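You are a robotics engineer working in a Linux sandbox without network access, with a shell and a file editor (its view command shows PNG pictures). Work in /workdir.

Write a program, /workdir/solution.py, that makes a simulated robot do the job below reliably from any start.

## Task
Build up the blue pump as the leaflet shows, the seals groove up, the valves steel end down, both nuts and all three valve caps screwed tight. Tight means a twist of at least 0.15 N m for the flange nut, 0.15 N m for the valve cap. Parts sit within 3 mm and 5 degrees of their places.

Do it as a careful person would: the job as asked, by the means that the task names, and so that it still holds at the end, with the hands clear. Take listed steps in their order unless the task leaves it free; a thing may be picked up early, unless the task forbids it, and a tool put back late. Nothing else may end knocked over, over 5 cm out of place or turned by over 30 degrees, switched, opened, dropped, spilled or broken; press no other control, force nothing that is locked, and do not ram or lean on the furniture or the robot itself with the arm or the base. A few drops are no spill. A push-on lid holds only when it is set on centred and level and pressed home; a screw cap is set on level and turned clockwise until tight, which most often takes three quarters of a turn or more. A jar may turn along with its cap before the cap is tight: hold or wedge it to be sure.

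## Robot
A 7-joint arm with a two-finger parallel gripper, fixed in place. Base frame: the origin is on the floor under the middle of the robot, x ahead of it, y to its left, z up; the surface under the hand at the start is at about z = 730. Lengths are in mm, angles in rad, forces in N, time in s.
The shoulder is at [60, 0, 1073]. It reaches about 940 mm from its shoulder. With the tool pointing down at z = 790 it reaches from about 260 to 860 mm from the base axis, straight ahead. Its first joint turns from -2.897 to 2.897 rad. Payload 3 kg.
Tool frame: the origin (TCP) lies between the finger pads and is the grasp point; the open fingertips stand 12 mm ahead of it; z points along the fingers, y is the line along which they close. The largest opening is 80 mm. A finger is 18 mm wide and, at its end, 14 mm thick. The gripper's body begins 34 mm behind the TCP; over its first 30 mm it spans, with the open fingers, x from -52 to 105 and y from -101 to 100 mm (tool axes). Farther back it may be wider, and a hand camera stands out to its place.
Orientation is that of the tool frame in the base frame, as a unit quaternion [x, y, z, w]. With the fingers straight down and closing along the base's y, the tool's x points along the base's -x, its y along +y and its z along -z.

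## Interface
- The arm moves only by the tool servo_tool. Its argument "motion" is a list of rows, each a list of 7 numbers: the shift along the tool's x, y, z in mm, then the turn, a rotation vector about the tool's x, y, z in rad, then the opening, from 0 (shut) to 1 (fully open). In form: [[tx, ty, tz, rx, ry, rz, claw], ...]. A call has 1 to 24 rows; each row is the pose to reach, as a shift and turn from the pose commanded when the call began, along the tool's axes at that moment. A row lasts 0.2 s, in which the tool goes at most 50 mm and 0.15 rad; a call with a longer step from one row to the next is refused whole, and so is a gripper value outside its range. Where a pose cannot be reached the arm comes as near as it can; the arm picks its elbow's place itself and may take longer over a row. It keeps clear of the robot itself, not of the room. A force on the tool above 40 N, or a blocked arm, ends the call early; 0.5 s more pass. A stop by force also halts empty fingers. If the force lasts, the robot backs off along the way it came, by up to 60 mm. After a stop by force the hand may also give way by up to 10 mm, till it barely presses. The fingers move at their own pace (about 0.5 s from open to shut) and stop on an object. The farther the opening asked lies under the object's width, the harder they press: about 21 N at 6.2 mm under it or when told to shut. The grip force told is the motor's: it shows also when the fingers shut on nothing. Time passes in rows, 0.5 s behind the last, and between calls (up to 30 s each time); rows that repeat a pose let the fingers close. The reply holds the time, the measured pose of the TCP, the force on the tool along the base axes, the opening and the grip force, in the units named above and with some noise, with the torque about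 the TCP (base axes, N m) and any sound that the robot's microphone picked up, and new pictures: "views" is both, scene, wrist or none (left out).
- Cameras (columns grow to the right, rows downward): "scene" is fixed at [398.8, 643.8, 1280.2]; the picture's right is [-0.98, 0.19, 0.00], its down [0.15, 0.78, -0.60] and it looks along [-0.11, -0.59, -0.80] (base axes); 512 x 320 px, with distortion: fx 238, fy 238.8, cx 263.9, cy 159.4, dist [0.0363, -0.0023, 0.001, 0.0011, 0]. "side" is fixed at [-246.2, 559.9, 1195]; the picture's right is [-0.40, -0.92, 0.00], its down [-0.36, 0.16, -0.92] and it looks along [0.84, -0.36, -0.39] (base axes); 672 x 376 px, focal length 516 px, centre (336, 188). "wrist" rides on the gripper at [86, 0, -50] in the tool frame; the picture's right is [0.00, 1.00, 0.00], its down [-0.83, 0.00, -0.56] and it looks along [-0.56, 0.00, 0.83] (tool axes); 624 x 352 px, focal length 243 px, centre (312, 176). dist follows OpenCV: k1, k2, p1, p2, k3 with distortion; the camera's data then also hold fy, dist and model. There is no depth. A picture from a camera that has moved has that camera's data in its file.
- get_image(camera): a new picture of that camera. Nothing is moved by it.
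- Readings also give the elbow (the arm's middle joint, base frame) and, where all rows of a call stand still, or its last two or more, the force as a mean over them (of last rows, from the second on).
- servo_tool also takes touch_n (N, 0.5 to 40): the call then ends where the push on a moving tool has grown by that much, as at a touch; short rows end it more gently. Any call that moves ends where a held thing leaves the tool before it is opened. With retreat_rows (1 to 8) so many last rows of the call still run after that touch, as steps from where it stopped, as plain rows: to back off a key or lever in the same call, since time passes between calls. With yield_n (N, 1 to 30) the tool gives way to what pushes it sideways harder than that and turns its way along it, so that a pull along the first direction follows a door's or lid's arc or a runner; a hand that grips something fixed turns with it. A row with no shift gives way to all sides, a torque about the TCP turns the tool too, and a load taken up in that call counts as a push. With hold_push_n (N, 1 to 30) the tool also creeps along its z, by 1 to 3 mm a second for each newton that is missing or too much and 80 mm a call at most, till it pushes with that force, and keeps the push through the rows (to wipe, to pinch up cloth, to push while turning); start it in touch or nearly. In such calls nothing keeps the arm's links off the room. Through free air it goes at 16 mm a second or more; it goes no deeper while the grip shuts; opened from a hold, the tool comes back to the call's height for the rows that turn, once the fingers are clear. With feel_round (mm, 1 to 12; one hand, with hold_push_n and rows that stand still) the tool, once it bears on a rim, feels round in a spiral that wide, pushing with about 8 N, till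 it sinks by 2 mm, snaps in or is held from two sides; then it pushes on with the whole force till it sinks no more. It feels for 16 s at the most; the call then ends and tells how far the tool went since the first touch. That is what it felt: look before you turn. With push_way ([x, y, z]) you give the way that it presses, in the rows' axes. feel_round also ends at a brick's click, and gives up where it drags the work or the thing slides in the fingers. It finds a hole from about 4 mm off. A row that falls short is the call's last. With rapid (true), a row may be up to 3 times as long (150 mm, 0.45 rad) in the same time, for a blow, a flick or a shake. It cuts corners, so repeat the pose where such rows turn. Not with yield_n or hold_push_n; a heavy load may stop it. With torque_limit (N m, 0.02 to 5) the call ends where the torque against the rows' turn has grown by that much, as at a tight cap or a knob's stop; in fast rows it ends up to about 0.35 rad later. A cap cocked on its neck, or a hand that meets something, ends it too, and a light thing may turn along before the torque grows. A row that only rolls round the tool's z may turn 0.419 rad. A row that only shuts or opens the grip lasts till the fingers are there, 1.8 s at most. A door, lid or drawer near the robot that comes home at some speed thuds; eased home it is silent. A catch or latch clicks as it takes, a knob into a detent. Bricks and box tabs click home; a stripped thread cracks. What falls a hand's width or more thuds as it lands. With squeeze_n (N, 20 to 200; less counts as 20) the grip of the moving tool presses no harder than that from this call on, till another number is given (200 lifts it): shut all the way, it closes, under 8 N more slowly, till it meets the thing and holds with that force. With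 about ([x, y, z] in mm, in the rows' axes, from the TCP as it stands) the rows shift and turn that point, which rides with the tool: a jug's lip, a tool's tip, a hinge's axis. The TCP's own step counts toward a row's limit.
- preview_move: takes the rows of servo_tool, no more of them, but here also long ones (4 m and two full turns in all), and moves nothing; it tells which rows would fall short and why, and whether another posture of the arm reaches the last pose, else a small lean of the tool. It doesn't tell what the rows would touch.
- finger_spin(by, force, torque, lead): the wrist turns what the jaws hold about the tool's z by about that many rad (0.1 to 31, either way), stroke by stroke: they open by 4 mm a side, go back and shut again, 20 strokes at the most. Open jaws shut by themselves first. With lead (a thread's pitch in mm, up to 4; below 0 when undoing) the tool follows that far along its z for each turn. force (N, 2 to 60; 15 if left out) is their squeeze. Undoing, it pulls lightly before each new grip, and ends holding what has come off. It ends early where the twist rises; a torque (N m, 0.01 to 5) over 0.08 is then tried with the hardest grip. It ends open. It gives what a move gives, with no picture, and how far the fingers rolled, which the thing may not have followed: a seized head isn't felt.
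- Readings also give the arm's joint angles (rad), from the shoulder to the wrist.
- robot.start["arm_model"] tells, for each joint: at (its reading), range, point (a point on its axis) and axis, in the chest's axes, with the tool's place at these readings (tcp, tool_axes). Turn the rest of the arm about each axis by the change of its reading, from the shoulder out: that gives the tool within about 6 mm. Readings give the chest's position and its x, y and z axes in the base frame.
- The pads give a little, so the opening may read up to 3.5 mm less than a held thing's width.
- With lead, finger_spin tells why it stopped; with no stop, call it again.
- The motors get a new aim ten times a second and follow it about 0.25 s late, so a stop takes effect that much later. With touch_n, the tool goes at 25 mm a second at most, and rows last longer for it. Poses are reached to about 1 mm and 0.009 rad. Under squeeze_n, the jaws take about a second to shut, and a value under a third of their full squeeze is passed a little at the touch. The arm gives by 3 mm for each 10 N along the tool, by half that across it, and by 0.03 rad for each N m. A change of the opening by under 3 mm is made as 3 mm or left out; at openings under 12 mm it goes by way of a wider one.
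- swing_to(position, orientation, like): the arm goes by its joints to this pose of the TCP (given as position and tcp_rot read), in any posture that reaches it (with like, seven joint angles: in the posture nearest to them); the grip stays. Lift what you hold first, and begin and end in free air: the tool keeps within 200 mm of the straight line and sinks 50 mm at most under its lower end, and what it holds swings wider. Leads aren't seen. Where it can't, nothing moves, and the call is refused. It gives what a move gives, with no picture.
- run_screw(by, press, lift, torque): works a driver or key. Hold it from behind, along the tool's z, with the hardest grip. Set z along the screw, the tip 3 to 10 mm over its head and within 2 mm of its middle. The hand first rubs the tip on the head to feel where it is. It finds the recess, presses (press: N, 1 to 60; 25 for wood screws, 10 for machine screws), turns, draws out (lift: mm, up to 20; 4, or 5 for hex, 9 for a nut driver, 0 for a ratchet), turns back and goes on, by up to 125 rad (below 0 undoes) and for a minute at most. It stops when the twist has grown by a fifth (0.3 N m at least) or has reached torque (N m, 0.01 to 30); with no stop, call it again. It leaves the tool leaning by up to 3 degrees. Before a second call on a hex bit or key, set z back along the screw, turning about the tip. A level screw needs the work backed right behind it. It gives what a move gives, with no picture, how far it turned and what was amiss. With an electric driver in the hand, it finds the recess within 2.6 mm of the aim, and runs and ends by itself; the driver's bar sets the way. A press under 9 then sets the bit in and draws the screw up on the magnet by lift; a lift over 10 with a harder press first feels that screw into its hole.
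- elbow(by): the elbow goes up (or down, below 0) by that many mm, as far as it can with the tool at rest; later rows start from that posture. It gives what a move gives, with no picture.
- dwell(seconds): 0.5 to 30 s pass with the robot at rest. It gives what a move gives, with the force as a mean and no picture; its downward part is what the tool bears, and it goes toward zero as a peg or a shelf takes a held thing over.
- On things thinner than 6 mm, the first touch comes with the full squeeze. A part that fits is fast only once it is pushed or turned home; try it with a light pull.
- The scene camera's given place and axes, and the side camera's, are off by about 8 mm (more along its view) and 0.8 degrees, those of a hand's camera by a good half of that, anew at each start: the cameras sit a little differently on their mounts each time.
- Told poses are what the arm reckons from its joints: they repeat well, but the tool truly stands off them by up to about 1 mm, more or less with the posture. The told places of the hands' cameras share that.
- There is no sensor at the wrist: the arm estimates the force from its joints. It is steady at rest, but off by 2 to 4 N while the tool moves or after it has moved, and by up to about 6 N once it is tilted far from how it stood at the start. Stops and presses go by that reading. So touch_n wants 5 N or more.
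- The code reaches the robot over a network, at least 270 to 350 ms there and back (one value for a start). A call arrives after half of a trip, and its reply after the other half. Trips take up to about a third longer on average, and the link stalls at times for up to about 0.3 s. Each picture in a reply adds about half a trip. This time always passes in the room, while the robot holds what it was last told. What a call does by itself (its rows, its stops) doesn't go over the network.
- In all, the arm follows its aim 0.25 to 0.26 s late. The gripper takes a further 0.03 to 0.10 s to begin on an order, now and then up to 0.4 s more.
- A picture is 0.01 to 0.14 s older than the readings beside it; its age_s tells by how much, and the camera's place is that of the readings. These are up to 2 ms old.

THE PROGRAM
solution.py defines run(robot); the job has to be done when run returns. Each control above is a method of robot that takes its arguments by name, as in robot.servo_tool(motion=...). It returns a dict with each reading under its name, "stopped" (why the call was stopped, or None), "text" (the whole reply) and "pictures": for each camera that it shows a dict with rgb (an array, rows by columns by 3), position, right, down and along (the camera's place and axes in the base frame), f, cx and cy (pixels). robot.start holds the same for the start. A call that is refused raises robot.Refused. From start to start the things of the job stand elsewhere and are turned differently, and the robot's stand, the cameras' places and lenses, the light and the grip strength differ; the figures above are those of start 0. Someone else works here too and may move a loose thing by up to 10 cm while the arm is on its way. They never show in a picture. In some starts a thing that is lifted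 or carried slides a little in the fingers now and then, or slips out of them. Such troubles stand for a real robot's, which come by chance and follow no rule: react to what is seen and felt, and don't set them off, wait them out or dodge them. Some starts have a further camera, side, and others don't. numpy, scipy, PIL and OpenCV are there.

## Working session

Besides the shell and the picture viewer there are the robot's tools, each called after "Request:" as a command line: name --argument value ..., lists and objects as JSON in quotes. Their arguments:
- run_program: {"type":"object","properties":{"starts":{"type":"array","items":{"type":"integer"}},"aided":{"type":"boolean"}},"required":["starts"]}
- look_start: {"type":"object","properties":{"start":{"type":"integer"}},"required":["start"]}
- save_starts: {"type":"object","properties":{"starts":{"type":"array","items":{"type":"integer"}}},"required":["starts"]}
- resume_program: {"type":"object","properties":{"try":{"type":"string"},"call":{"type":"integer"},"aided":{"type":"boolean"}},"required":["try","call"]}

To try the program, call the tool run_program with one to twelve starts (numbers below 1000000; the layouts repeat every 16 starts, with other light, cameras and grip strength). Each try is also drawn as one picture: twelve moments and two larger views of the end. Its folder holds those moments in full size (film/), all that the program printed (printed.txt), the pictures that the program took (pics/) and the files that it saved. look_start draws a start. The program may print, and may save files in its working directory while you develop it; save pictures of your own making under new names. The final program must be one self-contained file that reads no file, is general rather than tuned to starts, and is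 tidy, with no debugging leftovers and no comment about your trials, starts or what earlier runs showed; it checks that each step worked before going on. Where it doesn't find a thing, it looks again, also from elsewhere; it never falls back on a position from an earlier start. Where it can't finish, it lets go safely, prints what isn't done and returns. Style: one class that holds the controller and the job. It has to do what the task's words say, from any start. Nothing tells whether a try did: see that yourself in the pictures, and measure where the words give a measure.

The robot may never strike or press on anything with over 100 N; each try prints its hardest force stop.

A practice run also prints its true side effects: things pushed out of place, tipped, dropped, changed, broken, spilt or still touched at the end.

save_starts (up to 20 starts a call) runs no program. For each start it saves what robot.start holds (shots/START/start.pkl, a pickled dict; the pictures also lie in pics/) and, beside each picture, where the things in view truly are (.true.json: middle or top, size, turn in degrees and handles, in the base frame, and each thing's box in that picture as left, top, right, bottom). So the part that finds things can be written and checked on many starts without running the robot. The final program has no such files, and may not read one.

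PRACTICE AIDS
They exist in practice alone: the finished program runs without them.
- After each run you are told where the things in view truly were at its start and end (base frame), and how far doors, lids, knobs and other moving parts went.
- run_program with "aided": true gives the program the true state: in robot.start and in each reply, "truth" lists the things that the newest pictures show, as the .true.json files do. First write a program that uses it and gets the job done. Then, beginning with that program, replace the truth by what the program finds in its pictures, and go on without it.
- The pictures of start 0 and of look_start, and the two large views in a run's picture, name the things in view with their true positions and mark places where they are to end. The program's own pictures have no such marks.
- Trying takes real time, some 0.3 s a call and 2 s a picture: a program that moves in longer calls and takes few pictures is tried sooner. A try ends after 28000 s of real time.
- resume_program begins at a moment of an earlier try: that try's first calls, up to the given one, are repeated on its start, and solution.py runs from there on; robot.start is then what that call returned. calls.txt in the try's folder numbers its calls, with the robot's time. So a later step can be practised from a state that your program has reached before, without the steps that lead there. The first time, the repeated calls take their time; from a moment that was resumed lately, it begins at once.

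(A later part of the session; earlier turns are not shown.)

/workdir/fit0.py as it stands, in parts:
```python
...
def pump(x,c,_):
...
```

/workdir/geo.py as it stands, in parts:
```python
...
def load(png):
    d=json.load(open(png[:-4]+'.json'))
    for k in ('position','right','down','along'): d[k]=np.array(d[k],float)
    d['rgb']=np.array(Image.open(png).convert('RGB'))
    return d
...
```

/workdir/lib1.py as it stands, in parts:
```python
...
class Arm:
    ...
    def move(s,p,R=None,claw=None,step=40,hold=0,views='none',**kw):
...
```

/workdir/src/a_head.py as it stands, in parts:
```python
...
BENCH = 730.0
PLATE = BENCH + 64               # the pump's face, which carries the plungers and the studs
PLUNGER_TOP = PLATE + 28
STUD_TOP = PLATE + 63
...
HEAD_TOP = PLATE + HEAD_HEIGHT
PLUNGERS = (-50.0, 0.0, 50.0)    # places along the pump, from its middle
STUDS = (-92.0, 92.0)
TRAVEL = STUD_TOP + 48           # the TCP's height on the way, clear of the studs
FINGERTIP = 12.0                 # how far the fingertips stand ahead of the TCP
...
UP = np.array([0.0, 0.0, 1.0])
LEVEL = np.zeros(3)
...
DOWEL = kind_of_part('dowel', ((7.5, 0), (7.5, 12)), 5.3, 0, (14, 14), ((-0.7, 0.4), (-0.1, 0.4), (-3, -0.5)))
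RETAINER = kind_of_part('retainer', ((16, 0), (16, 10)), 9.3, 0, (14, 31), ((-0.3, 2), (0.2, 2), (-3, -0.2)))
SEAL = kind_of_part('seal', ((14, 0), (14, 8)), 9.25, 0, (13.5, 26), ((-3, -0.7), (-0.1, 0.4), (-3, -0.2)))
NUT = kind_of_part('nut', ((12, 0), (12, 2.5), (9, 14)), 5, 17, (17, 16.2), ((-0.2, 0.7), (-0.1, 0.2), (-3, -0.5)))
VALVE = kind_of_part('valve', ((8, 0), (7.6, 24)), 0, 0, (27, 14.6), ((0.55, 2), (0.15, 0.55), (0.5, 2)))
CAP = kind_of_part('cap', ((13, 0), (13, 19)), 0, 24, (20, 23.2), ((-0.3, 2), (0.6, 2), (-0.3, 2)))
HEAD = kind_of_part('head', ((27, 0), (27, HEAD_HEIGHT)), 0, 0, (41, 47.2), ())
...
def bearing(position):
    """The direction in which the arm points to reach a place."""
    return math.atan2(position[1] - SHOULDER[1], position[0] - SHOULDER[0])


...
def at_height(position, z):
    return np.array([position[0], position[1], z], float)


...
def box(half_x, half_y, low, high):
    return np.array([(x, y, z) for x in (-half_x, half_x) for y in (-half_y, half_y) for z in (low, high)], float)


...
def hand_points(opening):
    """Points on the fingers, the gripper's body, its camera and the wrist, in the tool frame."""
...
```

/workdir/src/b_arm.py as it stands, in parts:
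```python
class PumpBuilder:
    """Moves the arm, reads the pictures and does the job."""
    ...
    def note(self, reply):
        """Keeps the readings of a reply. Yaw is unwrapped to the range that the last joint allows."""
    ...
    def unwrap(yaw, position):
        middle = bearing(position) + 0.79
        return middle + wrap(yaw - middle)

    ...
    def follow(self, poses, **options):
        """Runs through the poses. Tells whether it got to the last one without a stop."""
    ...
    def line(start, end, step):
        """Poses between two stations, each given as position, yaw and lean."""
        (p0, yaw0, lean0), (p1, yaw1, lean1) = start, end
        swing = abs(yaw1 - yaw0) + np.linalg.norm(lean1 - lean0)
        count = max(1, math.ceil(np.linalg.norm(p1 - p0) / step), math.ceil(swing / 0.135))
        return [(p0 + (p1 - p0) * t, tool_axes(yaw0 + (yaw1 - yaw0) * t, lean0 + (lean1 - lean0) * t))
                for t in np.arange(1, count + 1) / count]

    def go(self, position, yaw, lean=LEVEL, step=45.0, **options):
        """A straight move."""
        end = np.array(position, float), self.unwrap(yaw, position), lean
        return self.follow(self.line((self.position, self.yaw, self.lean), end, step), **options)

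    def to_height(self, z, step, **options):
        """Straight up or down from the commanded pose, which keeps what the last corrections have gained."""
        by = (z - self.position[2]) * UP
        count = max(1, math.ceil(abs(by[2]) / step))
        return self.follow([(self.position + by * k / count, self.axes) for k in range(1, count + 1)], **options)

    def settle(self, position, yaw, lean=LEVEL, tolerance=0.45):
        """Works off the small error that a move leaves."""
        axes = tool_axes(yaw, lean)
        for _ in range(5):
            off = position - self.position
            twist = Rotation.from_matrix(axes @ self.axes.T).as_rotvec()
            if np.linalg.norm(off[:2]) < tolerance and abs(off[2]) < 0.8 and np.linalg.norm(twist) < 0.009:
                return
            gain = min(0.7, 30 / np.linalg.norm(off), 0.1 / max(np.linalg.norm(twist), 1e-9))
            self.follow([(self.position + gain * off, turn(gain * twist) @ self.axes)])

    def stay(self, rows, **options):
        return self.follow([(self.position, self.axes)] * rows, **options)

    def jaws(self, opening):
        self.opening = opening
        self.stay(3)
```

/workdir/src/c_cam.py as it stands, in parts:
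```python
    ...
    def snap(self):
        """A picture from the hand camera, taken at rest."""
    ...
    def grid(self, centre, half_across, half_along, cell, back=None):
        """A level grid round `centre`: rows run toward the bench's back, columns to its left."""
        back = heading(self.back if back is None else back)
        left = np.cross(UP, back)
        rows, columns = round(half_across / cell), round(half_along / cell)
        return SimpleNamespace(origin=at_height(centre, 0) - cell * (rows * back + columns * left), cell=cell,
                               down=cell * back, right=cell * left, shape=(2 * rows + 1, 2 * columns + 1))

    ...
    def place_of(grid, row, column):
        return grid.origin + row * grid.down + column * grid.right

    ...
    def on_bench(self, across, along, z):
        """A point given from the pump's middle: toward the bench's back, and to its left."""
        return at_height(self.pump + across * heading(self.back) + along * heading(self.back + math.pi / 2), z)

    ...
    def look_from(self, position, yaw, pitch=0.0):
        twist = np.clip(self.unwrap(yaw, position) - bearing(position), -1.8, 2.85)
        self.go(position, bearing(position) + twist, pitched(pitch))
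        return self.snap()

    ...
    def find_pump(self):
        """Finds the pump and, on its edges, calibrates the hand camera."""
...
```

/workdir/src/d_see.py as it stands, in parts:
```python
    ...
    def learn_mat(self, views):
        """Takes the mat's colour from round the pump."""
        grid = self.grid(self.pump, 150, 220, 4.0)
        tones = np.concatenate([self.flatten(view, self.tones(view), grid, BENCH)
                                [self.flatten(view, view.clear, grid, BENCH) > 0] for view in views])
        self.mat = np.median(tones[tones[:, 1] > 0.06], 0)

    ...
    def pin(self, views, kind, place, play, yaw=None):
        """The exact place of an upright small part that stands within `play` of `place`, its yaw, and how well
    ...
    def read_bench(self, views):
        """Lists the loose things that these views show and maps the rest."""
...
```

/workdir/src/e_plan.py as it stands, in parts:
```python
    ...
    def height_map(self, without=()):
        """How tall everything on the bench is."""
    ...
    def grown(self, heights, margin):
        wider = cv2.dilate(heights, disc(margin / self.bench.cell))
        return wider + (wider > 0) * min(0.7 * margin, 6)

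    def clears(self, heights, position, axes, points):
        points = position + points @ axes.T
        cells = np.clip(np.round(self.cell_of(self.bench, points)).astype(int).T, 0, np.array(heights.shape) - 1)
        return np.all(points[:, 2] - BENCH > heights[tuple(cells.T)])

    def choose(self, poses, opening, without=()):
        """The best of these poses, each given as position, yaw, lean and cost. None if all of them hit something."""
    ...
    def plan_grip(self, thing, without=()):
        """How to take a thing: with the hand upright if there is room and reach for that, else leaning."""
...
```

```bash
cd /workdir && grep -v truth runs/018_start1/out.txt | sed 's/F \[[^]]*\] M \[[^]]*\]//; s/stops so far: [0-9]*, the hardest at [0-9]* N//' | cut -c1-260 | tail -32; echo; grep -v truth runs/019_start1/out.txt | sed 's/F \[[^]]*\] M \[[^]]*\]//; s/stops so far: [0-9]*, the hardest at [0-9]* N//' | cut -c1-260 | tail -24
```

```text
spin t 644.1 [595.4, -161.6, 861.1]  w 26.2 0.0  | fingers rolled: 1.518 | strokes: 3 | stopped: the twist at the wrist rose to the torque asked for
the twist at the wrist rose to the torque asked for [-0.265, 0.358, -0.03, 2.189, 0.049, 0.595, -1.105]
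spin t 656.5 [595.8, -161.1, 861.3]  w 26.5 0.1  | fingers rolled: 0.017 | strokes: 2 | stopped: the twist at the wrist rose to the torque asked for
the twist at the wrist rose to the torque asked for [-0.258, 0.356, -0.037, 2.192, 0.047, 0.586, -1.061]
spin t 668.5 [596.0, -161.0, 861.4]  w 26.5 0.1  | fingers rolled: 0.035 | strokes: 2 | stopped: the twist at the wrist rose to the torque asked for
the twist at the wrist rose to the torque asked for [-0.248, 0.356, -0.045, 2.194, 0.051, 0.583, -1.002]
grip t 671.6 [596.0, -161.0, 861.4]  w 16.5 39.9 
turn t 673.2 [595.9, -161.1, 861.4]  w 17.0 39.9 
[-0.239, 0.356, -0.054, 2.196, 0.054, 0.583, -0.955]
turn t 675.1 [596.1, -161.0, 861.4]  w 17.5 40.0 
[-0.229, 0.356, -0.063, 2.196, 0.061, 0.581, -0.899]
turn t 676.9 [596.5, -161.2, 861.3]  w 17.8 39.9 
[-0.218, 0.358, -0.073, 2.194, 0.066, 0.581, -0.841]
turn t 678.7 [596.3, -161.4, 861.3]  w 18.0 39.8 
[-0.208, 0.358, -0.084, 2.196, 0.072, 0.581, -0.785]
turn t 680.5 [596.6, -161.4, 861.3]  w 18.2 40.0 
[-0.197, 0.358, -0.094, 2.196, 0.077, 0.579, -0.724]
turn t 682.3 [596.8, -161.4, 861.3]  w 18.5 40.0 
[-0.188, 0.36, -0.103, 2.192, 0.086, 0.585, -0.672]

gripped t 696.5 [662.3, -227.9, 757.1]  w 14.8 39.8 
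lifted t 698.5 [661.3, -228.6, 919.4]  w 14.8 40.4 
above t 703.1 [596.4, -69.3, 875.0]  w 14.8 39.4 
  down t 705.9 [595.8, -69.7, 863.3]  w 14.8 39.9  | stopped in row 10: the force on the tool changed by as much as was asked; the commanded pose now lies on the row's line, as far along as the tool got
  feel t 709.3 [595.1, -69.9, 855.8]  w 14.8 40.2 the tool went since the first touch: [-0.6, -0.2, -7.6] |  | stopped in row 6: it sank and bears again, or is held from two sides; the commanded pose is now the measured one
gripped t 725.4 [706.3, -166.0, 756.3]  w 14.8 40.0 
lifted t 727.3 [705.7, -165.1, 919.3]  w 14.8 39.7 
above t 732.3 [595.3, -17.5, 875.7]  w 14.8 39.7 
  down t 735.4 [595.1, -18.3, 863.4]  w 14.8 39.4  | stopped in row 11: the force on the tool changed by as much as was asked; the commanded pose now lies on the row's line, as far along as the tool got
  feel t 738.8 [594.7, -19.0, 855.4]  w 14.8 40.0 the tool went since the first touch: [-0.6, -0.9, -7.6] |  | stopped in row 6: it sank and bears again, or is held from two sides; the commanded pose is now the measured one
gripped t 757.8 [611.7, -253.2, 754.7]  w 23.2 40.3 
lifted t 759.9 [608.9, -252.4, 919.0]  w 23.2 40.3 
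above (3, 0) t 764.0 [598.2, -119.5, 872.8]  w 23.2 40.0 
  down t 765.9 [597.9, -119.0, 868.5]  w 23.2 39.7  | stopped in row 5: the force on the tool changed by as much as was asked; the commanded pose now lies on the row's line, as far along as the tool got
above (0, 2) t 768.0 [595.4, -117.6, 872.8]  w 23.2 39.9 
  down t 769.9 [595.9, -117.4, 868.3]  w 23.2 39.9  | stopped in row 5: the force on the tool changed by as much as was asked; the commanded pose now lies on the row's line, as far along as the tool got
above (1, 0) t 775.2 [596.4, -119.7, 872.6]  w 23.2 40.0 
  down t 777.3 [596.8, -119.3, 868.1]  w 23.0 40.2  | stopped in row 6: the force on the tool changed by as much as was asked; the commanded pose now lies on the row's line, as far along as the tool got
above (0, 0) t 779.5 [595.3, -119.2, 873.0]  w 23.0 39.7 
  down t 781.5 [596.3, -119.3, 868.6]  w 23.0 39.8  | stopped in row 5: the force on the tool changed by as much as was asked; the commanded pose now lies on the row's line, as far along as the tool got
spin t 810.7 [594.9, -119.7, 867.9]  w 36.0 0.0  | fingers rolled: 6.999 | strokes: 4
spin t 855.3 [594.7, -118.7, 865.2]  w 36.0 0.0  | fingers rolled: 6.999 | strokes: 6
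spin t 896.7 [594.6, -119.0, 863.6]  w 36.2 0.1  | fingers rolled: 4.608 | strokes: 5 | stopped: the twist at the wrist rose to the torque asked for
spin t 909.2 [594.4, -118.8, 863.6]  w 36.2 0.1  | fingers rolled: 0.017 | strokes: 2 | stopped: the twist at the wrist rose to the torque asked for
```

```bash
cd /workdir && cat runs/013_start1/out.txt | sed 's/M \[[^]]*\]//; s/stops so far: [0-9]*, the hardest at [0-9]* N//' | cut -c1-190 | head -64; cat runs/016_start1/out.txt | sed 's/M \[[^]]*\]//; s/stops so far: [0-9]*, the hardest at [0-9]* N//' | cut -c1-190 | grep -v truth
```

```text
gripped t 12.5 [571.7, 179.0, 744.2] F [0.1, -2.1, 0.4]  w 14.0 39.6 
lifted t 14.5 [571.6, 178.3, 920.2] F [0.4, -1.9, -0.2]  w 14.0 40.0 
deep t 20.8 [595.1, 22.8, 827.3] F [1.5, -2.7, 1.6]  w 14.0 40.0 
   truth hollow dowel [595.0, 22.0, 800.0] 87.0 0 [794.0, 806.0]
gripped t 41.7 [470.5, 6.8, 744.5] F [1.1, -2.7, 1.0]  w 0.0 30.0 
lifted t 43.7 [470.8, 6.5, 920.1] F [-0.5, -0.6, 1.1]  w 0.0 30.4 
deep t 50.5 [595.3, -161.7, 870.0] F [0.6, -2.4, 1.1]  w 0.0 0.1  | stopped in row 3: the force on the tool passed its limit at 40 N (the readings are from after the stop); the commanded pos
   truth hollow dowel [595.0, 22.0, 800.0] 87.0 0 [794.0, 806.0]
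gripped t 64.4 [492.0, 94.4, 743.5] F [0.0, -2.1, -0.9]  w 31.0 40.1 
lifted t 66.4 [492.0, 93.8, 918.7] F [0.1, -1.0, 0.0]  w 31.0 39.9 
feel t 91.0 [594.5, -19.8, 810.9] F [15.3, 7.8, 5.8]  w 31.0 39.9 the tool went since the first touch: [-1.0, -0.4, -1.1] | 
   truth seal retainer [595.0, -20.0, 799.0] -105.0 0 [794.0, 804.0]
gripped t 112.4 [400.5, 221.1, 743.8] F [0.7, -0.3, 2.2]  w 31.0 40.3 
lifted t 114.3 [400.2, 220.0, 921.0] F [-1.6, -2.0, -0.2]  w 31.0 39.9 
feel t 130.3 [595.3, -69.8, 807.7] F [1.2, -1.2, 0.9]  w 31.0 40.2 the tool went since the first touch: [-0.5, -0.6, -0.1] |  | stopped in row 6: it sank and bears again, or is held from two
   truth seal retainer [595.0, -70.0, 799.0] -9.0 0 [794.0, 804.0]
gripped t 144.9 [684.5, 79.3, 744.4] F [-0.2, -1.8, 0.0]  w 31.0 39.8 
lifted t 147.1 [683.9, 78.8, 919.6] F [0.7, -1.0, 0.6]  w 31.0 39.8 
feel t 172.8 [595.6, -118.5, 811.0] F [-0.7, -6.5, 6.6]  w 31.0 40.3 the tool went since the first touch: [0.0, 0.7, -0.9] | 
   truth seal retainer [595.0, -120.0, 799.0] -54.0 0 [794.0, 804.0]
grip t 198.6 [618.0, 194.7, 743.6] F [0.9, -1.7, 2.4]  w 26.2 1.1 
   truth cup seal [595.0, -20.0, 832.0] 103.0 2 [827.0, 836.0]
deep t 212.8 [595.3, -19.4, 818.3] F [2.7, -2.0, 2.2]  w 27.2 5.0 
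   truth cup seal [595.0, -20.0, 821.0] 97.0 6 [815.0, 827.0]
   truth cup seal [595.0, -20.0, 808.0] 97.0 0 [804.0, 812.0]
press t 223.0 [594.7, -18.1, 823.3] F [-1.3, -2.6, 5.2]  w 20.5 0.0  | stopped in row 11: the force on the tool changed by as much as was asked; the commanded pose now lies on the row's line
   truth cup seal [595.0, -20.0, 807.0] 97.0 0 [803.0, 811.0]
push t 225.4 [594.7, -18.3, 822.2] F [-7.7, -1.8, 21.0]  w 20.8 0.1 
up t 227.0 [594.7, -19.1, 834.7] F [-0.2, -0.9, 2.0]  w 20.8 0.1 
   truth cup seal [595.0, -20.0, 808.0] 97.0 0 [804.0, 812.0]
grip t 245.4 [713.0, 252.0, 743.8] F [0.5, -1.8, 0.9]  w 26.0 1.7 
   truth cup seal [596.0, -70.0, 832.0] -152.0 2 [827.0, 836.0]
deep t 257.7 [595.4, -69.3, 821.1] F [-0.8, -2.1, 4.4]  w 26.2 1.6 
   truth cup seal [595.0, -69.0, 823.0] -148.0 5 [818.0, 829.0]
   truth cup seal [595.0, -70.0, 808.0] -142.0 0 [804.0, 812.0]
press t 267.0 [595.0, -69.2, 824.0] F [-0.5, -1.3, 4.7]  w 20.2 0.0  | stopped in row 10: the force on the tool changed by as much as was asked; the commanded pose now lies on the row's line
   truth cup seal [595.0, -70.0, 808.0] -143.0 0 [804.0, 812.0]
push t 269.4 [595.3, -69.3, 822.1] F [-5.5, -0.9, 20.7]  w 20.2 0.1 
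up t 271.0 [594.9, -69.2, 834.2] F [0.6, -2.4, 0.5]  w 20.2 0.0 
   truth cup seal [595.0, -70.0, 808.0] -143.0 0 [804.0, 812.0]
grip t 288.3 [396.7, -13.3, 743.5] F [0.9, -2.6, 1.4]  w 26.2 2.0 
   truth cup seal [595.0, -119.0, 830.0] -91.0 0 [826.0, 835.0]
deep t 299.2 [595.5, -118.6, 829.4] F [-0.4, -2.7, 1.6]  w 26.2 2.0  | stopped in row 10: the force on the tool changed by as much as was asked; the commanded pose now lies on the row's line
   truth cup seal [595.0, -119.0, 823.0] -90.0 5 [818.0, 829.0]
   truth cup seal [595.0, -119.0, 821.0] -90.0 17 [813.0, 829.0]
press t 312.4 [594.5, -119.4, 824.1] F [-1.7, -1.8, 3.0]  w 20.0 0.1  | stopped in row 10: the force on the tool changed by as much as was asked; the commanded pose now lies on the row's lin
   truth cup seal [595.0, -120.0, 808.0] -89.0 0 [804.0, 812.0]
push t 314.8 [594.9, -119.2, 822.0] F [-7.9, -0.9, 20.9]  w 20.5 1.1 
up t 316.6 [594.3, -119.3, 834.3] F [-1.3, -1.9, 1.2]  w 20.2 0.0 
   truth cup seal [595.0, -120.0, 808.0] -89.0 0 [804.0, 812.0]
   truth alloy pump head [484.0, -130.0, 755.0] 79.0 0 [730.0, 779.0]
over (1, 0, 0) t 384.2 [596.4, -69.5, 904.0] F [-1.6, -2.1, -4.3]  w 47.2 39.9 
  down t 387.6 [596.5, -69.2, 885.8] F [0.6, -1.9, -3.8]  w 47.2 39.8 
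over (0, 1.2, 0) t 391.5 [594.9, -67.9, 904.8] F [-1.0, 0.1, -4.7]  w 47.2 40.4 
  down t 395.1 [595.6, -67.8, 885.8] F [0.6, -0.1, -4.6]  w 47.2 39.7 
over (2, 0, 0) t 402.2 [596.6, -69.3, 903.5] F [-0.6, -2.3, -5.4]  w 47.2 39.4 
  down t 405.6 [597.4, -68.8, 885.4] F [1.3, -1.9, -4.4]  w 47.2 39.7 
over (0, 0, 1) t 409.5 [594.7, -69.3, 904.5] F [1.0, -1.0, -5.1]  w 47.2 40.3 
  down t 413.1 [595.3, -68.9, 885.6] F [0.1, -3.2, -3.3]  w 47.2 39.7 
over (0, 0, 2) t 417.1 [594.7, -69.4, 904.3] F [0.1, -1.9, -5.0]  w 47.2 39.9 
  down t 420.7 [595.1, -69.5, 885.3] F [-0.5, -2.4, -5.4]  w 47.2 40.0 
  down t 429.0 [594.8, -69.8, 860.8] F [-0.4, -3.0, -5.3]  w 47.2 40.0  | stopped in row 15: the force on the tool changed by as much as was asked; the commanded pose now lies on the row's l
  down t 433.9 [594.8, -69.6, 835.1] F [0.6, -4.1, 1.1]  w 47.2 39.8 
  down t 435.1 [594.8, -69.6, 835.1] F [0.9, -3.1, 1.7]  w 47.2 39.8 
  down t 436.2 [594.8, -69.6, 835.0] F [0.9, -3.1, 1.8]  w 47.2 39.7 
push t 439.0 [594.9, -69.6, 832.8] F [-6.0, -3.4, 20.6]  w 47.2 40.0 
open t 441.8 [594.5, -69.9, 832.8] F [0.5, -2.8, -0.5]  w 70.2 0.1 
```

```bash
cd /workdir && python3 - <<'EOF'
import re
p='src/b_arm.py'; s=open(p).read()
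old=s[s.index("    def go(self"):s.index("    def settle(")]
new='''    def go(self, position, yaw, lean=LEVEL, step=45.0, **options):
        """A straight move. It carries on where the robot stops it for a grip that has gone slack."""
        end = np.array(position, float), self.unwrap(yaw, position), lean
        for _ in range(8):
            self.follow(self.line((self.position, self.yaw, self.lean), end, step), **options)
            if 'left the tool' not in self.stopped:
                break
        return not self.stopped

    def to_height(self, z, step, **options):
        return self.go(at_height(self.position, z), self.yaw, self.lean, step, **options)

'''
s=s.replace(old,new)
open(p,'w').write(s)
EOF
cat > src/f_job.py <<'EOF'

    # ------------------------------------------------------------- handling

    def travel(self, position, yaw, lean=LEVEL):
        """Rises, crosses over and comes down to the pose; by way of the pump where the direct way is tight."""
        points, z = hand_points(self.opening), max(TRAVEL, position[2])
        if self.held and self.held.kind is HEAD:
            points, z = np.vstack([points, box(107, 27, -8, HEAD.grip_height + 6)]), max(z, TRAVEL + 25)
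        if self.position[2] < z - 3:
            self.to_height(z, 30)
        start, end = (self.position, self.yaw, self.lean), (at_height(position, z), self.unwrap(yaw, position), lean)
        room = self.grown(self.height_map(), 14)
        if not all(self.clears(room, *pose, points) for pose in self.line(start, end, 20)):
            hub = self.on_bench(-50, 0, z + 10)
            for _, way, tilt in (start, end):
                self.go(hub, bearing(hub) + np.clip(way - bearing(hub), -1.8, 3.3), tilt)
        self.go(*end)
        if z > position[2]:
            self.go(position, yaw, lean, 25)
        DBG('   travel', self.position - position, self.stopped[:60], np.array(_L.calls[-1][2]['joint angles']))

    def survey(self, views=()):
        """Looks over the whole bench, from other places each time, and lists what lies on it."""
        self.opening = 0.0
        self.travel(self.on_bench(-50, 0, 930), self.back)
        views, shift = list(views), (0, 35, -35)[self.surveys % 3]
        self.surveys += 1
        for across, turned, pitch, way in ((-130, 0, 0.3, 1), (-10, 0, 0.3, -1),
                                           (-40, math.pi, 0.3, 1), (80, math.pi, 0.45, -1)):
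            if across == -40:
                self.go(self.on_bench(0, -60, 930), self.back + math.pi / 2)
            for along in (-150, 20, 190)[::way]:
                views.append(self.look_from(self.on_bench(across, along + shift, 930), self.back + turned, pitch))
        self.read_bench(views)

    def refind(self, thing, play):
        """Takes a close look at a thing and corrects its place. Tells whether it is still there."""
        views = [self.snap()]
        if thing.kind is HEAD:
            pose, share = self.fit(views, head_edges, [*thing.place, 0, 0, thing.yaw], [4, 4, 0, 0, 0, 0.04],
                                   (9, 6, 4, 3, 2))
            place, yaw, strength = pose[:3], pose[5], 1.0
        else:
            place, yaw, strength, share = self.pin(views, thing.kind, thing.place, play)
        DBG('  refind', thing.kind.name, (place - thing.place)[:2], 'str', strength, 'share', share, TR(thing.kind, place), 'yaw', np.degrees(yaw), 'est', place[:2])
        if strength < 0.5 or share < 0.45:
            return False
        thing.place, thing.yaw = place, yaw
        return True

    def shut_on(self, kind):
        """Closes the jaws: softly on a seal, which has to stay round."""
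        for opening in (30, 26, 26) if kind is SEAL else (kind.grip_width + 6, 0):
            self.opening = opening
            self.stay(5 if kind is SEAL else 2)

    def holds(self, kind):
        return kind.grip_width - 2 < self.width < kind.grip_width + 5 and self.squeeze > (0.5 if kind is SEAL else 10)

    def pick(self, thing, grip):
        """Takes a thing off the bench. Tells whether it is in the jaws."""
        kind, rise = thing.kind, grip.position - thing.place
        DBG('pick', len(_L.calls), kind.name, thing.place[:2], 'yaw', grip.yaw, grip.lean, grip.worth)
        self.opening = grip.opening
        self.travel(grip.position + 50 * UP, grip.yaw, grip.lean)
        if not self.refind(thing, 5):
            return False
        self.settle(thing.place + rise + 50 * UP, grip.yaw, grip.lean)
        self.to_height(BENCH + kind.height + 22, 12, touch_n=10)
        self.go(thing.place + rise, grip.yaw, grip.lean, 3, touch_n=8)
        DBG('  down', self.position - thing.place - rise, self.stopped[:50])
        if self.position[2] > grip.position[2] + 2.5 or kind is not HEAD and not self.refind(thing, 3):
            return False
        self.settle(thing.place + rise, grip.yaw, grip.lean)
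        self.shut_on(kind)
        DBG('  shut', self.position - thing.place - rise, self.width, self.squeeze, self.stopped[:50])
        if not self.holds(kind):
            self.jaws(grip.opening)
            return False
        self.things = [other for other in self.things if other is not thing]
        self.held = SimpleNamespace(kind=kind, height=self.position[2] - BENCH, turned=thing.yaw - self.yaw, grip=grip)
        DBG(INHAND(self, 'shut'))
        self.to_height(self.position[2] + 15, 5)
        return True

    def let_go(self, rise=20):
        """Opens the jaws a little and draws them up."""
        self.jaws(self.held.kind.grip_width + 13)
        self.held = None
        self.to_height(self.position[2] + rise, 6)

    def set_aside(self):
        """Stands the held thing on a free spot, where the upright hand can take it."""
        held = self.held
        free = np.uint8(self.height_map() == 0) & self.bare
        room = np.minimum(cv2.distanceTransform(free, cv2.DIST_L2, 5) * self.bench.cell, 70)
        if held.kind is HEAD:
            room = cv2.erode(room, np.ones((1, round(170 / self.bench.cell))))
        across, along = np.meshgrid(*[(np.arange(size) - size // 2) * self.bench.cell for size in self.bench.shape],
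                                    indexing='ij')
        merit = np.where((abs(across + 60) < 145) & (abs(along) < 230), room - 0.03 * np.hypot(across + 100, along), 0)
        yaws = (-math.pi / 2, math.pi / 2) if held.kind is HEAD else np.radians(np.arange(0, 360, 10))
        for _ in range(12):
            cell = np.unravel_index(merit.argmax(), merit.shape)
            merit[np.hypot(across - across[cell], along - along[cell]) < 30] = 0
            spot = at_height(self.place_of(self.bench, *cell), BENCH)
            pose = self.choose([(spot + held.height * UP, self.back + yaw, held.grip.lean, 0) for yaw in yaws],
                               held.grip.opening)
            if pose and room[cell] > held.kind.radius + 4:
                thing = SimpleNamespace(kind=held.kind, place=spot, yaw=pose.yaw + held.turned)
                grip = self.plan_grip(thing)
                if grip and not grip.lean.any():
                    break
        else:
            raise RuntimeError(f'there is no room to put the {held.kind.name} down')
        DBG('aside', len(_L.calls), spot, room[cell], pose.yaw, pose.worth)
        self.travel(pose.position + 35 * UP, pose.yaw, pose.lean)
        self.settle(pose.position + 35 * UP, pose.yaw, pose.lean)
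        DBG(INHAND(self, 'aside'))
        self.to_height(pose.position[2] - 0.5, 3, touch_n=7)
        thing.place = at_height(self.position, BENCH)
        self.let_go()
        self.things.append(thing)

    def next_pick(self, kind):
        """The part of this kind that is easiest to take, or a thing that has to make room for one; and its grip."""
        parts = [thing for thing in self.things if thing.kind is kind]
        plans = [(grip.merit, part, grip) for part in parts for grip in [self.plan_grip(part)] if grip]
        if not any(grip.worth for _, _, grip in plans):
            for part in parts:
                for other in self.things:
                    if other is not part and other.kind.grip_width and math.dist(other.place, part.place) < 170:
                        after, grip = self.plan_grip(part, [other]), self.plan_grip(other)
                        if after and grip:
                            plans.append((min(after.merit, grip.merit) - 3, other, grip))
        return max(plans, key=lambda plan: plan[0], default=(0, None, None))[1:]

    def fetch(self, kind):
        """Gets a part of this kind into the upright hand."""
        misses = 0
        for _ in range(14):
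            thing, grip = self.next_pick(kind)
            if thing and self.pick(thing, grip):
                if thing.kind is kind and not grip.lean.any():
                    return
                self.set_aside()
            elif misses < 5:
                misses += 1
                self.survey()
        raise RuntimeError(f'no {kind.name} could be picked up')

    # ------------------------------------------------------------------ job

    def hover(self, along, rim):
        """Brings the held part to just above the rim of its place. Tells whether it is still in the jaws."""
        held, yaw = self.held, self.back + math.pi / 2
        site = self.on_bench(0, along, rim + held.height)
        self.travel(site + 25 * UP, yaw)
        DBG(INHAND(self, 'hover', site))
        if not self.holds(held.kind):
            return False
        self.to_height(site[2] + 5, 4, touch_n=8)
        self.settle(at_height(site, self.position[2]), yaw)
        return True

    def sink(self, foot):
        """Lowers the held part till its foot is at this height, feeling for the way in where it meets a rim."""
        z = foot + self.held.height
        for _ in range(4):
            before = self.position[2]
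            self.to_height(z, 2, touch_n=7)
            DBG('  sink', self.position[2] - z, self.stopped[:40], self.force, self.width)
            if self.position[2] < z + 2:
                return True
            if self.held.kind is not SEAL and self.position[2] > before - 12:
                self.stay(6, hold_push_n=8, feel_round=4)
                DBG('  feel', self.position[2] - z, _L.calls[-1][2]['text'].split('first touch')[-1][:30], self.stopped[:40])
                if self.position[2] < z + 2:
                    return True
        return False

    def press(self, along, top, opening, push=0):
        """Feels with the fingertips for the top of a part and presses it home. Tells whether it is down."""
        z = top + FINGERTIP
        self.jaws(opening)
        self.settle(self.on_bench(0, along, self.position[2]), self.back + math.pi / 2)
        self.to_height(z - 1.5, 2, touch_n=8)
        DBG('  press', self.position[2] - z, self.stopped[:40], self.force)
        if push:
            self.stay(6, hold_push_n=push)
            DBG('  push', self.position[2] - z, self.stopped[:40], self.force)
        down = abs(self.position[2] - z) < 3
        self.to_height(z + 15, 5)
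        return down

    def screw(self):
        """Turns the held nut or cap till it is tight. Tells how far the hand has gone down by then."""
        start, rolled = self.position[2], 0
        self.held = None
        for _ in range(8):
            reply = self.note(self.robot.finger_spin(by=12, force=40, torque=0.3, lead=1.5))
            self.opening = self.width
            DBG('  spin', self.position, reply.get('fingers rolled'), self.stopped[:70], self.width)
            if 'twist' in self.stopped:
                break
        return start - self.position[2]

    def fit_dowel(self, along):
        if not (self.hover(along, STUD_TOP) and self.sink(PLATE + 22)):
            return False
        self.let_go(45)
        return True

    def fit_retainer(self, along):
        if not (self.hover(along, PLUNGER_TOP) and self.sink(PLATE + 10)):
            return False
        self.let_go()
        return self.press(along, PLATE + RETAINER.height, 20.5)

    def fit_seal(self, along):
        if not self.hover(along, PLUNGER_TOP):
            return False
        self.sink(PLATE + 13)
        self.let_go(22)
        return self.press(along, PLATE + RETAINER.height + SEAL.height, 20.5, 20)

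    def fit_head(self, along):
        if not (self.hover(along, STUD_TOP) and self.sink(PLATE)):
            return False
        self.stay(6, hold_push_n=20)
        DBG('  push', self.position[2] - self.held.height)
        self.to_height(self.position[2] + 2, 2)
        self.let_go(30)
        self.head_on = True
        return True

    def fit_nut(self, along):
        if not self.hover(along, STUD_TOP):
            return False
        self.to_height(STUD_TOP - 10 + self.held.height, 1.5, touch_n=6)
        DBG('  set', self.position[2] - self.held.height)
        self.screw()
        return True

    def fit_valve(self, along):
        if not (self.hover(along, HEAD_TOP) and self.sink(HEAD_TOP - 13)):
            return False
        self.let_go()
        return self.press(along, HEAD_TOP + 8, 0)

    def fit_cap(self, along):
        if not self.hover(along, HEAD_TOP + 4):
            return False
        self.to_height(HEAD_TOP - 6 + self.held.height, 1.5, touch_n=6)
        DBG('  set', self.position[2] - self.held.height)
        self.screw()
        return True

    def build(self):
        views = self.find_pump()[1:7]
        self.learn_mat(views)
        self.bench = self.grid(self.pump, 350, 440, 2.0)
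        self.fixed = np.zeros(self.bench.shape, np.float32)
        self.survey(views)
        for kind, places, fit in ((DOWEL, STUDS, self.fit_dowel), (RETAINER, PLUNGERS, self.fit_retainer),
                                  (SEAL, PLUNGERS, self.fit_seal), (HEAD, (0,), self.fit_head),
                                  (NUT, STUDS, self.fit_nut), (VALVE, PLUNGERS, self.fit_valve),
                                  (CAP, PLUNGERS, self.fit_cap)):
            for along in places:
                for _ in range(4):
                    self.fetch(kind)
                    if fit(along):
                        break
                    DBG('FAILED', kind.name, along, len(_L.calls))
                    if self.held and self.holds(kind):
                        self.set_aside()
                    else:
                        self.held = None
                        self.survey()
                else:
                    raise RuntimeError(f'a {kind.name} could not be fitted')
                DBG(FITTED(self, kind, along))
        self.to_height(TRAVEL + 60, 20)


def run(robot):
    try:
        PumpBuilder(robot).build()
    except RuntimeError as trouble:
        print(f'Not done: {trouble}.')
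EOF
cat > src/dev.py <<'EOF'


# ---- development logging ----
import pickle as _pk, time as _tm
np.set_printoptions(precision=2,suppress=True,linewidth=200)
_out=[]
_NM={'dowel':'hollow dowel','retainer':'seal retainer','seal':'cup seal','nut':'flange nut','valve':'cage valve','cap':'valve cap','head':'alloy pump head'}
def DBG(*x):
    s=' '.join(str(np.round(v,2)) if isinstance(v,(float,np.floating)) else str(v) for v in x)
    if s: _out.append(s)
def _true(kind,near):
    T=_L.truth or []
    T=[t for t in (T['things'] if isinstance(T,dict) else T) if t['name']==_NM[kind.name]]
    return min(T,key=lambda t:np.linalg.norm(np.array(t['centre'])-near),default=None)
def TR(kind,near):
    t=_true(kind,near)
    return t and f"true {t['centre']} yaw {t['yaw']} tilt {t['tilt']} z {t['foot_top_z']}"
def INHAND(job,tag,site=None):
    if not _L.aided: return f'  inhand {tag} w {job.width} f {job.squeeze}'
    v=job.snap(); t=_true(job.held.kind,job.position); s=''
    if t: s=f"tool {(np.array(t['centre'])-job.position)@job.axes} tilt {t['tilt']} yaw {t['yaw']}"
    if site is not None:
        if job.head_on: pose,share=job.fit([v],head_edges,[*job.pump[:2],PLATE,0,0,job.back],[3,3,0,0,0,.01],(4,3,2,2))
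        else: pose,share=job.fit([v],pump_edges,[*job.pump,0,0,job.back],[3,3,0,0,0,.01],(4,3,2,2))
        s+=f" refit {(pose[:3]-job.pump)[:2]} {np.degrees(pose[5]-job.back):.2f} {share:.2f}"
    return f'  inhand {tag} #{len(_L.calls)-1} w {job.width} f {job.squeeze} {s}'
def FITTED(job,kind,along):
    if not _L.aided: return ''
    job.snap(); site=job.on_bench(0,along,820)
    return f'FITTED {kind.name} {along} site {site[:2]} {TR(kind,site)} t {_L.calls[-2][2].get("time_s")}'
class _Log:
    def __init__(s,robot):
        s._r=robot; s.start=robot.start; s.Refused=robot.Refused; s.calls=[('start',{},robot.start)]
        s.truth=robot.start.get('truth'); s.aided=s.truth is not None
    def __getattr__(s,name):
        f=getattr(s._r,name)
        def g(**kw):
            try: r=f(**kw)
            except s.Refused as e:
                s.calls.append((name,kw,{'refused':str(e)})); DBG('REFUSED',name,e); raise
            s.calls.append((name,kw,s._strip(r)))
            if name=='get_image': s.truth=r.get('truth')
            st=r.get('stopped') or ''
            if 'limit' in st or 'left the' in st or 'block' in st: DBG('  !!',len(s.calls)-1,r['position'],r['gripper_width'],st[:70])
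            if 'out of reach' in r.get('text',''): DBG('  !! reach',len(s.calls)-1,r['position'],r['joint angles'])
            for l in r.get('text','').split('\n'):
                if l.startswith('sound') or 'heard' in l: DBG('  !! sound',len(s.calls)-1,l[:100])
            return r
        return g
    def _strip(s,r):
        r=dict(r)
        if r.get('pictures'): r['pictures']={c:{k:v for k,v in p.items() if k!='rgb'} for c,p in r['pictures'].items()}
        return r
    def save(s):
        s.calls[0]=('start',{},s._strip(s.start))
        _pk.dump(s.calls,open('log.pkl','wb')); open('out.txt','w').write('\n'.join(_out)+'\n')
_run=run
def run(robot):
    global _L
    _L=_Log(robot); _out.clear(); t=_tm.time()
    try: _run(_L)
    finally: DBG('wall',_tm.time()-t,'cpu',_tm.process_time()); _L.save()
EOF
cat > mk.sh <<'EOF'
cd /workdir && cat src/a_head.py src/b_arm.py src/c_cam.py src/d_see.py src/e_plan.py src/f_job.py src/dev.py > solution.py && python3 -m py_compile solution.py
EOF
sh mk.sh; python3 - <<'EOF'
import pickle
c=pickle.load(open('/workdir/runs/019_start1/log.pkl','rb'))
for n,kw,r in c:
    if n=='finger_spin': print({k:v for k,v in r.items() if k not in('text','truth','pictures')}); break
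import glob
S=set()
for f in glob.glob('/workdir/runs/*/log.pkl'):
    for n,kw,r in pickle.load(open(f,'rb')):
        for l in r.get('text','').split('\n'):
            S.add(l.split(':')[0][:60])
print(S)
EOF
```

```text
{'stopped': None, 'time_s': 810.7, 'position': [594.9, -119.7, 867.9], 'tcp_rot': [0.357, 0.934, -0.008, -0.005], 'wrist_force': [-0.5, -1.7, 0.4], 'mean force': [-0.51, -1.58, 0.54], 'moment': [0.01, 0.18, 0.06], 'gripper_width': 36.0, 'grasp_force': 0.0, 'joint angles': [0.161, 0.346, -0.37, 2.218, 0.185, 0.621, 0.386], 'elbow': [241.9, -0.9, 1344.1], 'chest position': [0.0, 0.1, 1072.9], 'chest axes': [[1.0, 0.0, 0.0], [0.0, 1.0, 0.0], [0.0, 0.0, 1.0]], 'stops so far': '2, the hardest at 42 N', 'fingers rolled': 6.999, 'strokes': 4}
{'stopped in row 6', 'strokes', 'fingers rolled', 'stopped in row 11', 'heard', 'would fall short', 'grasp_force', 'stopped in row 16', 'stopped in row 5', 'chest position', 'stops so far', 'stopped in row 1', 'stopped in row 7', 'stopped in row 9', "joints allow a turn about the tool's z of", 'elbow', 'out of reach, approached as far as the arm can', 'mean force', 'gripper_width', 'stopped in row 12', 'every row is in reach', 'stopped', 'stopped in row 3', 'stopped in row 4', 'stopped in row 2', 'stopped in row 15', 'joint angles', 'chest axes', 'position', 'time_s', 'stopped in row 10', 'stopped in row 8', 'moment', 'tcp_rot', 'the tool went since the first touch', 'taken', 'wrist_force'}
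```

Request:
run_program --starts '[1]' --aided true

```text
start 1: the program ran to its end; ended at 1279 s after 675 calls; force stops 2, the hardest at 40 N; side effects: none; picture: runs/024_start1/film.png
truly, at the start (base frame, mm): alloy pump head middle [484.0, -130.0, 755.0], turned 79.0 degrees; hollow dowel middle [572.0, 179.0, 736.0], turned 87.0 degrees; hollow dowel middle [471.0, 7.0, 736.0], turned -151.0 degrees; seal retainer middle [492.0, 94.0, 735.0], turned -165.0 degrees; cup seal middle [397.0, -13.0, 734.0], turned -1.0 degrees; cage valve middle [637.0, -318.0, 742.0], turned -132.0 degrees; seal retainer middle [400.0, 221.0, 735.0], turned -44.0 degrees; cup seal middle [713.0, 252.0, 734.0], turned 155.0 degrees; cage valve middle [662.0, -228.0, 742.0], turned -175.0 degrees; seal retainer middle [685.0, 79.0, 735.0], turned 40.0 degrees; cup seal middle [618.0, 194.0, 734.0], turned 13.0 degrees; cage valve middle [706.0, -166.0, 742.0], turned -68.0 degrees; flange nut middle [775.0, -242.0, 737.0], turned -50.0 degrees; flange nut middle [705.0, -10.0, 737.0], turned -148.0 degrees; valve cap middle [489.0, -274.0, 739.0], turned 167.0 degrees; valve cap middle [609.0, -255.0, 739.0], turned -133.0 degrees
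truly, at the end (base frame, mm): alloy pump head middle [595.0, -70.0, 818.0], turned 90.0 degrees; hollow dowel middle [595.0, -162.0, 800.0], turned 107.0 degrees; hollow dowel middle [595.0, 22.0, 800.0], turned -26.0 degrees; seal retainer middle [595.0, -20.0, 799.0], turned -165.0 degrees; cup seal middle [595.0, -70.0, 808.0], turned 84.0 degrees; cage valve middle [701.0, -275.0, 738.0], turned 51.0 degrees; seal retainer middle [595.0, -120.0, 799.0], turned -34.0 degrees; cup seal middle [595.0, -20.0, 808.0], turned 87.0 degrees; cage valve middle [595.0, -120.0, 839.0], turned -75.0 degrees; seal retainer middle [595.0, -70.0, 799.0], turned 55.0 degrees; cup seal middle [595.0, -120.0, 808.0], turned 33.0 degrees; cage valve middle [595.0, -70.0, 839.0], turned -123.0 degrees; flange nut middle [595.0, -162.0, 850.0], turned 15.0 degrees; flange nut middle [595.0, 22.0, 850.0], turned 136.0 degrees; valve cap middle [489.0, -274.0, 739.0], turned 167.0 degrees; valve cap middle [609.0, -255.0, 739.0], turned -133.0 degrees
Not done: no valve could be picked up.
```

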